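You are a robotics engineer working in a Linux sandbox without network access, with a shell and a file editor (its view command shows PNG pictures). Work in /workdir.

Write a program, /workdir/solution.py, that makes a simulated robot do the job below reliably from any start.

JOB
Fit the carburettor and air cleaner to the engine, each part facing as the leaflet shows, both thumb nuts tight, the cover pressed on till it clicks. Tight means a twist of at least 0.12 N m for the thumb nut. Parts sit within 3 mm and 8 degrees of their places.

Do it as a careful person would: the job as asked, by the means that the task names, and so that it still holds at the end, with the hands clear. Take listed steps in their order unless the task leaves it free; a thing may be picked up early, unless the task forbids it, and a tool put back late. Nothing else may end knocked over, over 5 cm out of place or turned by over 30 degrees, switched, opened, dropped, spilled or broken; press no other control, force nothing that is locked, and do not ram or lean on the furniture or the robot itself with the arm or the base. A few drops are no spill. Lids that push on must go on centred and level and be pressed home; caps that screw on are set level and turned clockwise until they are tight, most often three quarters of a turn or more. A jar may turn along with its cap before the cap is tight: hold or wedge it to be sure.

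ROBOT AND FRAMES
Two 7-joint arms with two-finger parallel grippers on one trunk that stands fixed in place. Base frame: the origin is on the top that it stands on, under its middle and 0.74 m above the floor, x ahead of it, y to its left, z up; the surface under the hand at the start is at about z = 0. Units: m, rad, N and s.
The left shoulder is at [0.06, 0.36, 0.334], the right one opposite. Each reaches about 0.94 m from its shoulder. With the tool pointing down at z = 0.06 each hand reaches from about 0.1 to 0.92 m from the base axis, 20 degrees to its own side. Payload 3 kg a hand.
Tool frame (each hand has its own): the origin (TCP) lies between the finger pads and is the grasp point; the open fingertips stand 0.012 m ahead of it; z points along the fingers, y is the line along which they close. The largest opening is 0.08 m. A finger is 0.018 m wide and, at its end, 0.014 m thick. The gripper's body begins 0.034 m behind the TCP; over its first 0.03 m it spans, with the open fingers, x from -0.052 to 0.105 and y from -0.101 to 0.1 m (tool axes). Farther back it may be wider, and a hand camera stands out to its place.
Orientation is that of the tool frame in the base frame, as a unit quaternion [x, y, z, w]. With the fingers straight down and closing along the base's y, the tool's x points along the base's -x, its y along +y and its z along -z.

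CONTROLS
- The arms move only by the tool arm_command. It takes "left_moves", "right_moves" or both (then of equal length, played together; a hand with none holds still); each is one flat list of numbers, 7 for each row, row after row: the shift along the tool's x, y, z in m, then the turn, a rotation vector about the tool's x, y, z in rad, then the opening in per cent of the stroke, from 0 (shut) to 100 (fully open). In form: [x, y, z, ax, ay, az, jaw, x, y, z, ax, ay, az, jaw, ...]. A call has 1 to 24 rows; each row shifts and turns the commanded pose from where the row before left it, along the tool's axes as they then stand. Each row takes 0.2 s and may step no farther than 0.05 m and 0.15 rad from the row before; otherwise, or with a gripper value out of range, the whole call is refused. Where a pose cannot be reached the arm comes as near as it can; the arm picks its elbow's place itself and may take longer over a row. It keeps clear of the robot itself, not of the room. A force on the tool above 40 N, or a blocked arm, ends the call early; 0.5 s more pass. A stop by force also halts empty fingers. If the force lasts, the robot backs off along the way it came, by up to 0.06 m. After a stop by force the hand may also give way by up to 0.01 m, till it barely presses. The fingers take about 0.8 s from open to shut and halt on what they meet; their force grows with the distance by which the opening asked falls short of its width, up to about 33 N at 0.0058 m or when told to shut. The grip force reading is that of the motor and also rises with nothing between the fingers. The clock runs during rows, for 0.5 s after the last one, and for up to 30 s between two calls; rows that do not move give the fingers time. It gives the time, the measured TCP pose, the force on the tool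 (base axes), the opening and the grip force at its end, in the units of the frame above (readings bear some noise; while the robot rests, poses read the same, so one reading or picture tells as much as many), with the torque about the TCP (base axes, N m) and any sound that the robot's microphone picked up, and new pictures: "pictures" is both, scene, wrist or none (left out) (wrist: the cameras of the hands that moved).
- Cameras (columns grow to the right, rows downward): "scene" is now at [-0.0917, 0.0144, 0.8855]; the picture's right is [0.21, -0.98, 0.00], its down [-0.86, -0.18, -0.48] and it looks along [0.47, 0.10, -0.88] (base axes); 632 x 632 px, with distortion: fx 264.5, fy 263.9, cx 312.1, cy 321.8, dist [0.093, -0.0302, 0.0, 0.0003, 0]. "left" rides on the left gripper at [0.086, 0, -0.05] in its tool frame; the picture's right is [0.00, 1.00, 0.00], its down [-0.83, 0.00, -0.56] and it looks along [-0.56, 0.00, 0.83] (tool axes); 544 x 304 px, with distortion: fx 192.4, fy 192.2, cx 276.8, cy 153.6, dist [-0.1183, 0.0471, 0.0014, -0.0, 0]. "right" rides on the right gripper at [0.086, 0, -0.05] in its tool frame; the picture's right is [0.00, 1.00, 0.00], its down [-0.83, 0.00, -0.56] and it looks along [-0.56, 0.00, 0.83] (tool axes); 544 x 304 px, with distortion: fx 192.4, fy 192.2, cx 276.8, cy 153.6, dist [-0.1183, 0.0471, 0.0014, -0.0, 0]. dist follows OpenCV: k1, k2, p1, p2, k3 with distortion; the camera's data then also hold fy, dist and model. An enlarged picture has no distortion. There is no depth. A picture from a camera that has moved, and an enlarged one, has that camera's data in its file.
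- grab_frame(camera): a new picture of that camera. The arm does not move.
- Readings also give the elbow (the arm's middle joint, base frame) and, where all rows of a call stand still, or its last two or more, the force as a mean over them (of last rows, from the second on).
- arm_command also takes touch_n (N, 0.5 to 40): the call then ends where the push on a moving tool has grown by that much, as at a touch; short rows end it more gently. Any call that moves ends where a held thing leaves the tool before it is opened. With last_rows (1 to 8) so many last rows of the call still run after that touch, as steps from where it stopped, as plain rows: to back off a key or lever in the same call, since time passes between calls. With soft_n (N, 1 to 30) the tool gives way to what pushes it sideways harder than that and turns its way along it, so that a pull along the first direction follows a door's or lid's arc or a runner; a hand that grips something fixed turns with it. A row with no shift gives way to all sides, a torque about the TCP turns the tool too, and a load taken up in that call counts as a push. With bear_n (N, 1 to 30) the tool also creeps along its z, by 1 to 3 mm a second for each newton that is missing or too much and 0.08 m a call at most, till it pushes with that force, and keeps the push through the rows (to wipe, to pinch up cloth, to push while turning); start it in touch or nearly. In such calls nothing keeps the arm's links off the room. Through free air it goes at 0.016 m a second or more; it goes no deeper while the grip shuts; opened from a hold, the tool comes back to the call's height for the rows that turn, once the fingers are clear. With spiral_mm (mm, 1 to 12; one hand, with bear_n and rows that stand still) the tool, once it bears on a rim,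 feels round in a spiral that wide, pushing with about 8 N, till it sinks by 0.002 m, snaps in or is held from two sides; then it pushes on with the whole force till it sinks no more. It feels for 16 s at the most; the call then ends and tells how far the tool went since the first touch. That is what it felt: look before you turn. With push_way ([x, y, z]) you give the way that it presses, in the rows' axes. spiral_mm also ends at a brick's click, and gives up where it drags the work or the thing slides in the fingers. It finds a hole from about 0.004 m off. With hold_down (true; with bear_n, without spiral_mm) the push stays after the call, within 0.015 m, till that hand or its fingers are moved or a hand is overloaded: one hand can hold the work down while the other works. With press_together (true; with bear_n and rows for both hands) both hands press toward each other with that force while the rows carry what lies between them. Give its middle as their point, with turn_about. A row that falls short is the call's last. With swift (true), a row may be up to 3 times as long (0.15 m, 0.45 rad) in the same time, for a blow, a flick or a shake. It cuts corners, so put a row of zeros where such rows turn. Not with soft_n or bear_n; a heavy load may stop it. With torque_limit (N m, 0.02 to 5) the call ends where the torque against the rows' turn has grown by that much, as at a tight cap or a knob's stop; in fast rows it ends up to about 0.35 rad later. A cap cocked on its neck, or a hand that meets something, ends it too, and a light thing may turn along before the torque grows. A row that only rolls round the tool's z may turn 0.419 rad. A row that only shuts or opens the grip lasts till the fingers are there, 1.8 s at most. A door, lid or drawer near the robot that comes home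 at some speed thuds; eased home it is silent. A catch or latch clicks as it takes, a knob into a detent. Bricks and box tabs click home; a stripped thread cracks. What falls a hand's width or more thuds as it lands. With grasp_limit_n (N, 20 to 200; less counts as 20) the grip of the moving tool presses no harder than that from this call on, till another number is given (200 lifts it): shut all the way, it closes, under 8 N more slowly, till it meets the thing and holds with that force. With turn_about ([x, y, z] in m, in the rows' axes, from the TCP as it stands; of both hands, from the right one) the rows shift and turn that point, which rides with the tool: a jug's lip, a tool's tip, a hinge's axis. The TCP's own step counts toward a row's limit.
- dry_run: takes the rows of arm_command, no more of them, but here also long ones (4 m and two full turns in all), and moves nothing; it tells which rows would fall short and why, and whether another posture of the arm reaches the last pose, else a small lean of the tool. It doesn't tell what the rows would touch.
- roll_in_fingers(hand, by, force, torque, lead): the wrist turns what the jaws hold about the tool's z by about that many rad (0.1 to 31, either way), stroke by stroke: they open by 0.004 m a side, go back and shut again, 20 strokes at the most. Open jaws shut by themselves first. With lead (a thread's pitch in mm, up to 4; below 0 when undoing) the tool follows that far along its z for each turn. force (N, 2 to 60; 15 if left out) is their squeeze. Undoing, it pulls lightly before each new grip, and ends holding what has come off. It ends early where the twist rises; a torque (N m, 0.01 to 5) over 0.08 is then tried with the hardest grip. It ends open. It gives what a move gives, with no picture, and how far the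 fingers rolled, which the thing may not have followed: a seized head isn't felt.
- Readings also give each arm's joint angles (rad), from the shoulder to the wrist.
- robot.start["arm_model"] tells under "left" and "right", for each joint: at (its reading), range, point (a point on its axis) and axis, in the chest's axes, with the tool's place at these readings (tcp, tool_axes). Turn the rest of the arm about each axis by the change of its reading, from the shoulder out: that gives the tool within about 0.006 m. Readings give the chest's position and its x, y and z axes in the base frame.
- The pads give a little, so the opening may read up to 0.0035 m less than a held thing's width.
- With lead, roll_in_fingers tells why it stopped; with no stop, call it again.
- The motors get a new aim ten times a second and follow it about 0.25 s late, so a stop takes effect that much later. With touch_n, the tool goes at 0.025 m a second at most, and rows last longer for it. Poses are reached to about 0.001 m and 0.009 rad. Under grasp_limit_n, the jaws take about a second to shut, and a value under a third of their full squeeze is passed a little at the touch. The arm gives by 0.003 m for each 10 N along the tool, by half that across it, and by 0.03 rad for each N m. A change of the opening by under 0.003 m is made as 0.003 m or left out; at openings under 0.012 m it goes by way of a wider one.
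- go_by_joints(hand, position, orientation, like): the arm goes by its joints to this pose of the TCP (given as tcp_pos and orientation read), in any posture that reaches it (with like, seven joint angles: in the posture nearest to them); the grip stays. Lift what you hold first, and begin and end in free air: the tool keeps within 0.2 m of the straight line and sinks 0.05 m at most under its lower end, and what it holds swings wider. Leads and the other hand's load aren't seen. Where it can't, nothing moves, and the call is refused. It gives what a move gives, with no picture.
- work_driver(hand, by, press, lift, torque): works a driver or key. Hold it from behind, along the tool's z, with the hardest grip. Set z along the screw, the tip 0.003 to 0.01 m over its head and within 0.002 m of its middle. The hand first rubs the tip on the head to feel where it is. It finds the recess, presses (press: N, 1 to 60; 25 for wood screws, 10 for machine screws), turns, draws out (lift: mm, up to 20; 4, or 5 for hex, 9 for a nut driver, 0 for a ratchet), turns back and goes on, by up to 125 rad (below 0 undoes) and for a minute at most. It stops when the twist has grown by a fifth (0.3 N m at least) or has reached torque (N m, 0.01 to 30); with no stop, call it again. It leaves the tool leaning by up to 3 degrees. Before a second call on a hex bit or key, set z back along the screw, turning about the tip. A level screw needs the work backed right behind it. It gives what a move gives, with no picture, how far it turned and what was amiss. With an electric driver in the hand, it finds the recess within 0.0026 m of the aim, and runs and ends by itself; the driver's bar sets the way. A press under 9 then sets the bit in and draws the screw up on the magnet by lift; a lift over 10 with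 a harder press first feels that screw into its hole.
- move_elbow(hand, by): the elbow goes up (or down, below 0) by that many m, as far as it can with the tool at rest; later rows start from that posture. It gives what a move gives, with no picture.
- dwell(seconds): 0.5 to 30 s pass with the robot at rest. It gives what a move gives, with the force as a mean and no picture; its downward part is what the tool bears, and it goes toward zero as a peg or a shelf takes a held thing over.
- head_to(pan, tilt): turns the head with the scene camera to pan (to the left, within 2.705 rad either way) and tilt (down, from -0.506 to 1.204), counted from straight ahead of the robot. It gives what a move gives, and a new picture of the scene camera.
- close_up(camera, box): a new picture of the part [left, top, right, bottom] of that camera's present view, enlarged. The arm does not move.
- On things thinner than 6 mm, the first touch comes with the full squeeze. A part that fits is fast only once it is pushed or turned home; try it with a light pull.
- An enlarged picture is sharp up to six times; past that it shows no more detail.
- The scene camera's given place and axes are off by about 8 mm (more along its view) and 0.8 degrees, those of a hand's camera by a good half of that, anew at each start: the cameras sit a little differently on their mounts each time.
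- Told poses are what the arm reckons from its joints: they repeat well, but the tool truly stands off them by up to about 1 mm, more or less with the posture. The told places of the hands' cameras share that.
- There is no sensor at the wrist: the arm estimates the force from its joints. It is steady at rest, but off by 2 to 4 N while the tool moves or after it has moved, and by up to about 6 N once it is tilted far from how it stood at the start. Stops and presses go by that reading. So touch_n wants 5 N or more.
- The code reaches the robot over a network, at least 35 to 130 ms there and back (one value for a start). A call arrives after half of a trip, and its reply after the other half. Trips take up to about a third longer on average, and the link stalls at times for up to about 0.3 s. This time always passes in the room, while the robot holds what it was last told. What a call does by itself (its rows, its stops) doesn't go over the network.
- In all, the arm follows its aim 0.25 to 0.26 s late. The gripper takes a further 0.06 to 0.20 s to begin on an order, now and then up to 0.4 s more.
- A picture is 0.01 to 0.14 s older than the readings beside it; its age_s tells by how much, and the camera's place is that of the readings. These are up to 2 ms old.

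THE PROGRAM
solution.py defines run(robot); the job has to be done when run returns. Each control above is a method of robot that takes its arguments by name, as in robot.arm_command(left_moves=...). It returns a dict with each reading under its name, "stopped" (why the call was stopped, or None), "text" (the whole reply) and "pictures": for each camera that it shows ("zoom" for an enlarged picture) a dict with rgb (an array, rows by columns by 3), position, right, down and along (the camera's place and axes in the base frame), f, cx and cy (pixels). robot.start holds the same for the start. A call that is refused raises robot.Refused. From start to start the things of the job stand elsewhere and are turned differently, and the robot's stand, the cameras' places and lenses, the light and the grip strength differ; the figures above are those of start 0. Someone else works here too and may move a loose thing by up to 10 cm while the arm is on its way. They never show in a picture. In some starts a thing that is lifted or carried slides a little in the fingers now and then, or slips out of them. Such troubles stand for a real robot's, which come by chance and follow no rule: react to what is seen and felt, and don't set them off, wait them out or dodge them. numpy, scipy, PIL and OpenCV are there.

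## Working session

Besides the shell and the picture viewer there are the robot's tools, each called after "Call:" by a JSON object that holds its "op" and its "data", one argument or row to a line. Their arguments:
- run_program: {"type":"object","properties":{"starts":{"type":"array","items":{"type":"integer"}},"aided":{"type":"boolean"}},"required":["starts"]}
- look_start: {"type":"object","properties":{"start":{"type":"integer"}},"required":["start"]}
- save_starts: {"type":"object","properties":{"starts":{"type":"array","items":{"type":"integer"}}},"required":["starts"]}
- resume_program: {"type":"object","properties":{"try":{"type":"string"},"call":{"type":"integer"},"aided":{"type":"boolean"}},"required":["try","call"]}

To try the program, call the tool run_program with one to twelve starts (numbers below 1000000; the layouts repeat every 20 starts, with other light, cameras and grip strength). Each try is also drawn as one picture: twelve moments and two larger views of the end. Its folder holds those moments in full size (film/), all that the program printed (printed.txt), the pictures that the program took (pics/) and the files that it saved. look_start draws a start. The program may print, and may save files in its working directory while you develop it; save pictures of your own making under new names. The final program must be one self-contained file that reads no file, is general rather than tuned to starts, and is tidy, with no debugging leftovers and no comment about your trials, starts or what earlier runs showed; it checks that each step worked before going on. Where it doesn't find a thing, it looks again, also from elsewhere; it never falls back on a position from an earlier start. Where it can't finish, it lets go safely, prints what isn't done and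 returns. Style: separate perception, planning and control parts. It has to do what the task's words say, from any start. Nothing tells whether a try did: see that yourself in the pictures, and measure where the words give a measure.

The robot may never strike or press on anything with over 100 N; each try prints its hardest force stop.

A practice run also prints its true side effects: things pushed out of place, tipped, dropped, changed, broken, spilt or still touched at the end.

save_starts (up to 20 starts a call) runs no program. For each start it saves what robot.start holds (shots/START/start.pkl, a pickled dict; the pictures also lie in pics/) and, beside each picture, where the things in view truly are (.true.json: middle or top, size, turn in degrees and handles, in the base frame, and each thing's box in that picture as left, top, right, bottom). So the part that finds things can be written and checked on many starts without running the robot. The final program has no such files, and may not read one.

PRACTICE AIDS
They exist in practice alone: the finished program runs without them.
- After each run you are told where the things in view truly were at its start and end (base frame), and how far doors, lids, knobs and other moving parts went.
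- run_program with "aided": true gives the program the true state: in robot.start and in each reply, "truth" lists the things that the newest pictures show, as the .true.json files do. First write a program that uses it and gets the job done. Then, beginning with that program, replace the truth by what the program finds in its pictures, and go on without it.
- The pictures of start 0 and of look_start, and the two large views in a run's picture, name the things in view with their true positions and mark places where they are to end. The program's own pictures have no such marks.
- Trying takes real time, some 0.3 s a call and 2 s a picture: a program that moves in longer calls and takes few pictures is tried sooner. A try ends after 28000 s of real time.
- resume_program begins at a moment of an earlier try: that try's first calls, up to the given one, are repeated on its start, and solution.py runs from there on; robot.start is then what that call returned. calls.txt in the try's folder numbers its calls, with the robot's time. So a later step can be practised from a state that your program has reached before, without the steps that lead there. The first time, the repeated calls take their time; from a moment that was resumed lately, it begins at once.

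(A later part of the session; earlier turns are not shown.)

View /workdir/pics/a.png

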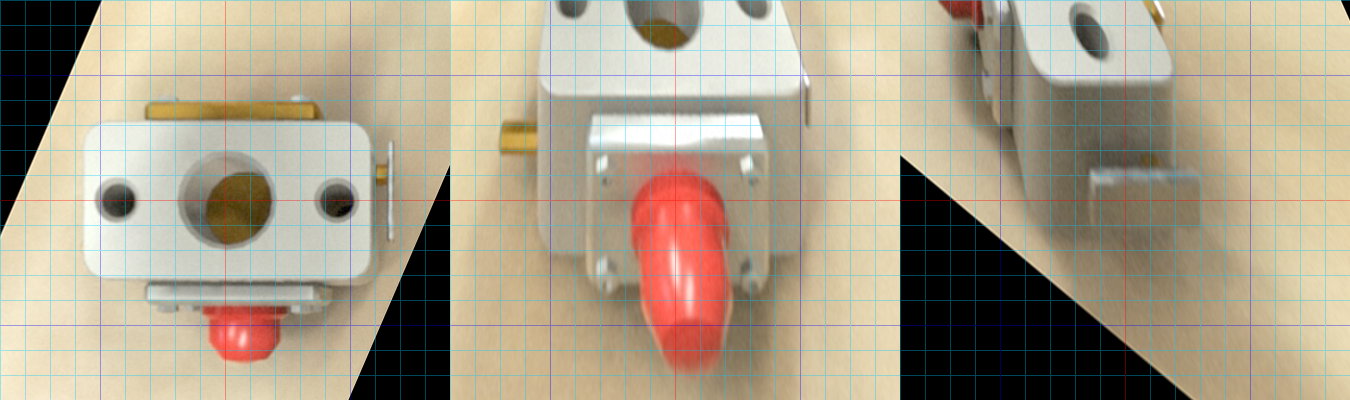

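```bash
cd /workdir && ls && cat dev/lib0.py && cat dev/kin1.py && cat dev/e1.py
```

```text
dev
mont.py
pics
runs
shots
solution.py
start0
import numpy as np, cv2, pickle
from scipy.spatial.transform import Rotation as Rot

def down(yaw=0.0, pitch=0.0, roll=0.0):
    R0=np.diag([-1.,1,-1])
    return Rot.from_euler('z',yaw).as_matrix()@R0@Rot.from_euler('y',pitch).as_matrix()@Rot.from_euler('x',roll).as_matrix()

class Arm:
    def __init__(s,robot,side):
        s.robot=robot; s.side=side; s.jaw=100; s.read(robot.start); s.jaw=min(100,s.width/0.08*100)
    def read(s,r):
        s.last=r
        if s.side+'_tcp_pos' not in r: return
        s.p=np.array(r[s.side+'_tcp_pos']); s.R=Rot.from_quat(r[s.side+'_orientation']).as_matrix()
        s.width=r[s.side+'_gripper_width']; s.F=np.array(r[s.side+'_force']); s.T=np.array(r[s.side+'_ft_torque']); s.q=np.array(r[s.side+'_joint angles'])
    def rows(s,p,R,jaw,step=0.045,tstep=0.14):
        w=Rot.from_matrix(s.R.T@R).as_rotvec(); d=np.asarray(p)-s.p
        n=max(1,int(np.ceil(max(np.linalg.norm(d)/step,np.linalg.norm(w)/tstep))))
        out=[]
        for k in range(n):
            Rk=s.R@Rot.from_rotvec(w*k/n).as_matrix()
            out.append([*(Rk.T@d/n),*(w/n),jaw])
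        return out
    def send(s,rows,**o):
        for k in range(0,len(rows),24):
            r=s.robot.arm_command(**{s.side+'_moves':[float(v) for row in rows[k:k+24] for v in row]},**o)
            s.read(r)
            if r['stopped']: log('STOP',r['stopped']); break
        return r
    def move(s,p=None,R=None,jaw=None,step=0.045,hold=0,**o):
        if p is None: p=s.p
        if R is None: R=s.R
        if jaw is not None: s.jaw=jaw
        r=s.send(s.rows(p,R,s.jaw,step)+[[0]*6+[s.jaw]]*hold,**o)
        e=s.p-np.asarray(p); a=Rot.from_matrix(R@s.R.T).as_rotvec()
        log(s.side,'t',r['time_s'],'at',s.p,'err mm',np.round(e*1000,1),'deg',np.round(np.degrees(a),2),'F',s.F,'T',s.T,'w',s.width,'q',np.round(s.q,2))
        return r
CAMP=np.array([0.086,0,-0.05])
def view_pose(target,yaw,dist,ang,pitch=0.0):
    "camera sees target at distance dist, ang rad from tool z towards the fingers"
    R=down(yaw,pitch); d=np.array([-np.sin(ang),0,np.cos(ang)])
    return np.asarray(target)-R@(CAMP+dist*d),R
SHOTS=[]
def zoom(arm,target,size,tag=''):
    A=np.array([[0,1,0],[-0.826,0,-0.5635],[-0.5635,0,0.826]])
    c=A@(arm.R.T@(np.asarray(target)-arm.p)-CAMP); x=c[:2]/c[2]; r2=x@x
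    x=x*(1-0.1183*r2+0.0471*r2*r2); u=x*192.4+[276.8,153.6]
    h=max(size/c[2]*192.4,51)/2; w=h*544/304
    u[0]=np.clip(u[0],w,544-w);u[1]=np.clip(u[1],h,304-h)
    r=arm.robot.close_up(camera=arm.side,box=[int(u[0]-w),int(u[1]-h),int(u[0]+w),int(u[1]+h)])
    z=dict(r['pictures']['zoom']); z.update(tag=tag,p=arm.p.copy(),R=arm.R.copy(),side=arm.side,width=arm.width,q=arm.q.copy(),truth=r.get('truth'))
    SHOTS.append(z); pickle.dump(SHOTS,open('shots.pkl','wb'))
    return z
def truth(robot,name):
    return [t for t in robot.start['truth'] if t['name']==name]
def log(*a):
    with open('log.txt','a') as f: print(*a,file=f)
def extra(r):
    skip=('time_s','left_','right_','chest','head','left joints','right joints')
    return ' | '.join(l for l in r['text'].split('\n') if not l.startswith(skip))
def tr(robot,name,cam='scene'):
    return [t for t in robot.grab_frame(camera=cam)['truth'] if t['name']==name]
import numpy as np, pickle
from scipy.spatial.transform import Rotation as Rot
class Chain:
    def __init__(s,start,side):
        m=start['arm_model'][side]; C=np.array(start['chest axes']).T; c=np.array(start['chest position'])
        s.at=np.array(m['at']); s.lim=np.array(m['range']); s.pt=np.array(m['point'])@C.T+c
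        ax=np.array(m['axis'])@C.T; s.ax=ax/np.linalg.norm(ax,axis=1)[:,None]
        s.tcp=C@m['tcp']+c; s.R=C@np.array(m['tool_axes']).T
    def fk(s,q):
        n=len(q); R=np.tile(np.eye(3),(n,1,1)); t=np.zeros((n,3)); P=[];A=[]
        for j in range(7):
            P.append(R@s.pt[j]+t); A.append(R@s.ax[j])
            Rj=Rot.from_rotvec(np.outer(q[:,j]-s.at[j],s.ax[j])).as_matrix()
            t=t+np.einsum('nij,nj->ni',R,s.pt[j]-Rj@s.pt[j]); R=R@Rj
        return R@s.tcp+t,R@s.R,np.stack(P,1),np.stack(A,1)
    def ik(s,p,R,q,iters=60,margin=0.03):
        q=q.copy()
        for it in range(iters):
            pp,RR,P,A=s.fk(q)
            e=np.c_[p-pp,0.3*Rot.from_matrix(R@RR.transpose(0,2,1)).as_rotvec()]
            J=np.concatenate([np.cross(A,pp[:,None]-P),0.3*A],2).transpose(0,2,1)
            for k in range(2):
                dq=(J.transpose(0,2,1)@np.linalg.solve(J@J.transpose(0,2,1)+1e-4*np.eye(6),e[...,None]))[...,0]
                blk=((q<=s.lim[:,0]+margin+1e-6)&(dq<0))|((q>=s.lim[:,1]-margin-1e-6)&(dq>0))
                J=J*~blk[:,None,:]
            dq*=np.minimum(1,0.3/(np.abs(dq).max(1,keepdims=True)+1e-9))
            q=np.clip(q+dq,s.lim[:,0]+margin,s.lim[:,1]-margin)
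        return q,np.linalg.norm(e,axis=1)
def seedq(c,side,p,R):
    sg=-1 if side=='left' else 1
    az=np.arctan2(p[1]-c.pt[0][1],p[0]-c.pt[0][0])
    q=np.array([[sg*az,0,0,2.3,0,0.6,a] for a in (-3,-1.5,0,1.5)])
    q,e=c.ik(np.asarray(p),R,q)
    k=np.argmin(e*1000+np.abs(q[:,2])+np.abs(q[:,4])+0.1*np.abs(q[:,6]+0.78))
    return q[k],e[k]
def goto(a,p,R):
    c=Chain(a.robot.start,a.side); q,e=seedq(c,a.side,p,R)
    try:
        r=a.robot.go_by_joints(hand=a.side,position=[float(v) for v in p],orientation=[float(v) for v in Rot.from_matrix(R).as_quat()],like=[float(v) for v in q])
        a.read(r); log('goto',np.round(p,3),'t',r['time_s'],'e',round(e,4),np.round(q,2),'->',np.round(a.q,2),np.round((a.p-p)*1000,1),r['stopped'])
    except a.robot.Refused as ex: print('REFUSED',ex)
class Abort(Exception): pass
C=np.array([0.375,-0.15,0.098])
def mv(A,*a,expect=False,**o):
    r=A.move(*a,**o)
    if r['stopped'] and not expect: raise Abort(r['stopped'])
    return r
def show(z):
    log('TRUTH',[ (t['name'],t['centre'],t['yaw'],t['tilt']) for t in z['truth'] if 'yaw' in t and abs(t['centre'][1]-C[1])<0.04 and t['centre'][2]>0.08 and t['centre'][0]<0.5])
def stack(A,name,top,yaw,pitch,w,depth,th,seat,pyaw,off2=(0,0),po=(0,0),lim=20,rel=None):
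    log('=====',name)
    R=down(yaw,pitch); g=np.array(top)+[off2[0],off2[1],0.012-depth]; J=min(100,(w+0.018)/0.0008)
    goto(A,[g[0],g[1],0.27],R)
    mv(A,g-0.09*R[:,2],R,jaw=J); mv(A,g-0.03*R[:,2],touch_n=8); zoom(A,top,0.06,name+'-pre')
    mv(A,g,R,touch_n=8); r=mv(A,jaw=0,hold=6,grasp_limit_n=lim); log('grip',r[A.side+'_grip_force'],extra(r))
    if abs(A.width-w)>0.005: raise Abort('width')
    dp=A.p-top
    mv(A,g-0.03*R[:,2],touch_n=10); mv(A,[g[0],g[1],0.27])
    R2=down(pyaw,pitch); dp=R2@R.T@dp; off=dp[2]+th; c=C+dp
    goto(A,[c[0],c[1],0.27],R2)
    mv(A,[c[0],c[1],0.1695+off+0.03],R2); mv(A,[c[0],c[1],0.1695+off+0.008],R2,hold=2,touch_n=8)
    zoom(A,[C[0],C[1],0.17],0.06 if w>0.02 else 0.1,name+'-over')
    r=mv(A,[c[0],c[1],seat+off-0.002],R2,step=0.005,touch_n=7,expect=True); log(extra(r),'bottom at',A.p[2]-off)
    zoom(A,[C[0],C[1],A.p[2]-off],0.06 if w>0.02 else 0.1,name+'-down')
    if A.p[2]-off>0.165: raise Abort('not on')
    r=mv(A,A.p+[0,0,0.001]); r=mv(A,jaw=(w+0.008)/0.0008,hold=6); log(extra(r))
    mv(A,A.p+[0,0,0.06],touch_n=8); z=zoom(A,[C[0],C[1],seat+th],0.07,name+'-done'); show(z)
    mv(A,A.p+[0,0,0.06])
def run(robot):
    L=Arm(robot,'left'); Rr=Arm(robot,'right')
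    goto(Rr,[0.45,-0.55,0.35],down())
    try:
        stack(L,'gasket',[0.37,0.025,0.0205],-np.pi/2,0,0.038,0.006,0.0015,0.098,-np.pi/2)
        stack(L,'insulator',[0.262,0.129,0.026],np.radians(147-180-90),0,0.062,0.009,0.016,0.0995,0)
        stack(L,'baffle',[0.2995,0.215,0.0205],0,0.25,0.068,0.006,0.0015,0.1155,0)
        stack(L,'gasket2',[0.29,0.025,0.0205],-np.pi/2,0,0.038,0.006,0.0015,0.117,-np.pi/2)
        a=np.radians(-155); t=np.array([.441,.158,.044])+Rot.from_euler('z',a).apply([.0025,.0085,0])
        stack(L,'carb',t,a+np.pi/2,0,0.06,0.010,0.034,0.1185,0,lim=200)
        goto(L,[0.45,0.45,0.35],down())
        stack(Rr,'base',[0.437,-0.345,0.024],0,0,0.003,0.008,0.014,0.1525,0,off2=(0,-0.0565),lim=200)
    except Abort as e: print('ABORT',e)
```

```bash
cd /workdir && sed -i 's/\[.0025,.0085,0\]/[.003,.0063,0]/; s/a+np.pi\/2,0,0.06,0.010/a+np.pi\/2,0,0.058,0.010/' dev/e1.py && cat dev/lib0.py dev/kin1.py dev/e1.py > solution.py && grep -n carb solution.py; cat shots/19/pics/*scene*.true.json | python3 -c "
import json,sys
d=json.load(sys.stdin)
for t in d['things']: print({k:v for k,v in t.items() if k!='box'})"
```

```text
140:        stack(L,'carb',t,a+np.pi/2,0,0.058,0.010,0.034,0.1185,0,lim=200)
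{'name': 'intake gasket', 'centre': [0.29, 0.025, 0.02], 'size': [0.062, 0.038, 0.002], 'yaw': -90.0, 'tilt': 0, 'foot_top_z': [0.019, 0.021]}
{'name': 'insulator block', 'centre': [0.262, 0.129, 0.018], 'size': [0.062, 0.038, 0.016], 'yaw': 147.0, 'tilt': 0, 'foot_top_z': [0.01, 0.026]}
{'name': 'baffle plate', 'centre': [0.299, 0.215, 0.031], 'size': [0.068, 0.058, 0.024], 'yaw': -90.0, 'tilt': 0, 'foot_top_z': [0.019, 0.043]}
{'name': 'intake gasket', 'centre': [0.37, 0.025, 0.02], 'size': [0.062, 0.038, 0.002], 'yaw': -90.0, 'tilt': 0, 'foot_top_z': [0.019, 0.021]}
{'name': 'new carburettor', 'centre': [0.441, 0.158, 0.027], 'size': [0.071, 0.055, 0.034], 'yaw': -155.0, 'tilt': 0, 'foot_top_z': [0.01, 0.044]}
{'name': 'filter base', 'centre': [0.437, -0.345, 0.017], 'size': [0.122, 0.122, 0.014], 'yaw': -90.0, 'tilt': 0, 'foot_top_z': [0.01, 0.024]}
{'name': 'pleated element', 'centre': [0.505, -0.548, 0.024], 'size': [0.092, 0.092, 0.032], 'yaw': -114.0, 'tilt': 10, 'foot_top_z': [-0.003, 0.051]}
{'name': 'pre-filter sleeve', 'centre': [0.288, -0.34, 0.025], 'size': [0.107, 0.107, 0.03], 'yaw': -90.0, 'tilt': 0, 'foot_top_z': [0.01, 0.04]}
{'name': 'thumb nut', 'centre': [0.229, -0.096, 0.019], 'size': [0.016, 0.016, 0.017], 'yaw': -42.0, 'tilt': 0, 'foot_top_z': [0.01, 0.027]}
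{'name': 'filter cover', 'centre': [0.279, -0.555, 0.037], 'size': [0.122, 0.122, 0.056], 'yaw': -176.0, 'tilt': 8, 'foot_top_z': [-0.002, 0.076]}
{'name': 'intake leaflet', 'centre': [0.644, -0.129, 0.133], 'size': [0.42, 0.193, 0.265], 'yaw': -91.0, 'tilt': 0, 'foot_top_z': [0.0, 0.265]}
{'name': 'short engine', 'centre': [0.375, -0.145, 0.09], 'size': [0.21, 0.13, 0.159], 'yaw': -90.0, 'tilt': 0, 'foot_top_z': [0.01, 0.169]}
{'name': 'intake kit board', 'centre': [0.375, -0.15, 0.01], 'size': [0.82, 0.3, 0.019], 'yaw': -90.0, 'tilt': 0, 'foot_top_z': [0.0, 0.019]}
```

Call:
{"op": "run_program", "data": {
  "starts": [19],
  "aided": true
}}

```text
start 19: the program ran to its end; ended at 163 s after 102 calls; force stops 0; side effects: ca base is still touched; picture: runs/007_start19/film.png
truly, at the start (base frame, m): intake gasket middle [0.29, 0.025, 0.02], turned -90.0 degrees; insulator block middle [0.262, 0.129, 0.018], turned 147.0 degrees; baffle plate middle [0.299, 0.215, 0.031], turned -90.0 degrees; intake gasket middle [0.37, 0.025, 0.02], turned -90.0 degrees; new carburettor middle [0.441, 0.158, 0.027], turned -155.0 degrees; filter base middle [0.437, -0.345, 0.017], turned -90.0 degrees; pleated element middle [0.505, -0.548, 0.024], turned -114.0 degrees; pre-filter sleeve middle [0.288, -0.34, 0.025], turned -90.0 degrees; thumb nut middle [0.229, -0.096, 0.019], turned -42.0 degrees; filter cover middle [0.279, -0.555, 0.037], turned -176.0 degrees; intake leaflet middle [0.644, -0.129, 0.133], turned -91.0 degrees; short engine middle [0.375, -0.145, 0.09], turned -90.0 degrees; intake kit board middle [0.375, -0.15, 0.01], turned -90.0 degrees
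truly, at the end (base frame, m): baffle plate middle [0.374, -0.15, 0.127], turned -89.0 degrees; new carburettor middle [0.368, -0.148, 0.136], turned -90.0 degrees; filter base middle [0.437, -0.345, 0.017], turned -90.0 degrees; pleated element middle [0.505, -0.548, 0.024], turned -114.0 degrees; pre-filter sleeve middle [0.288, -0.34, 0.025], turned -90.0 degrees; thumb nut middle [0.229, -0.096, 0.019], turned -42.0 degrees; thumb nut middle [0.228, -0.162, 0.019], turned -72.0 degrees; filter cover middle [0.279, -0.555, 0.037], turned -176.0 degrees; intake kit board middle [0.375, -0.15, 0.01], turned -90.0 degrees; short engine middle [0.375, -0.145, 0.09], turned -90.0 degrees; intake leaflet middle [0.644, -0.129, 0.133], turned -91.0 degrees; towel middle [0.338, 0.404, 0.022], its own corners [[0.307, 0.486, 0.003], [0.23, 0.409, 0.008], [0.449, 0.348, 0.003], [0.395, 0.474, 0.021]], 25% lying open
ABORT stopped in row 1 (right hand): the force on the tool changed by as much as was asked; the commanded pose now lies on the row's line, as far along as the tool got
```

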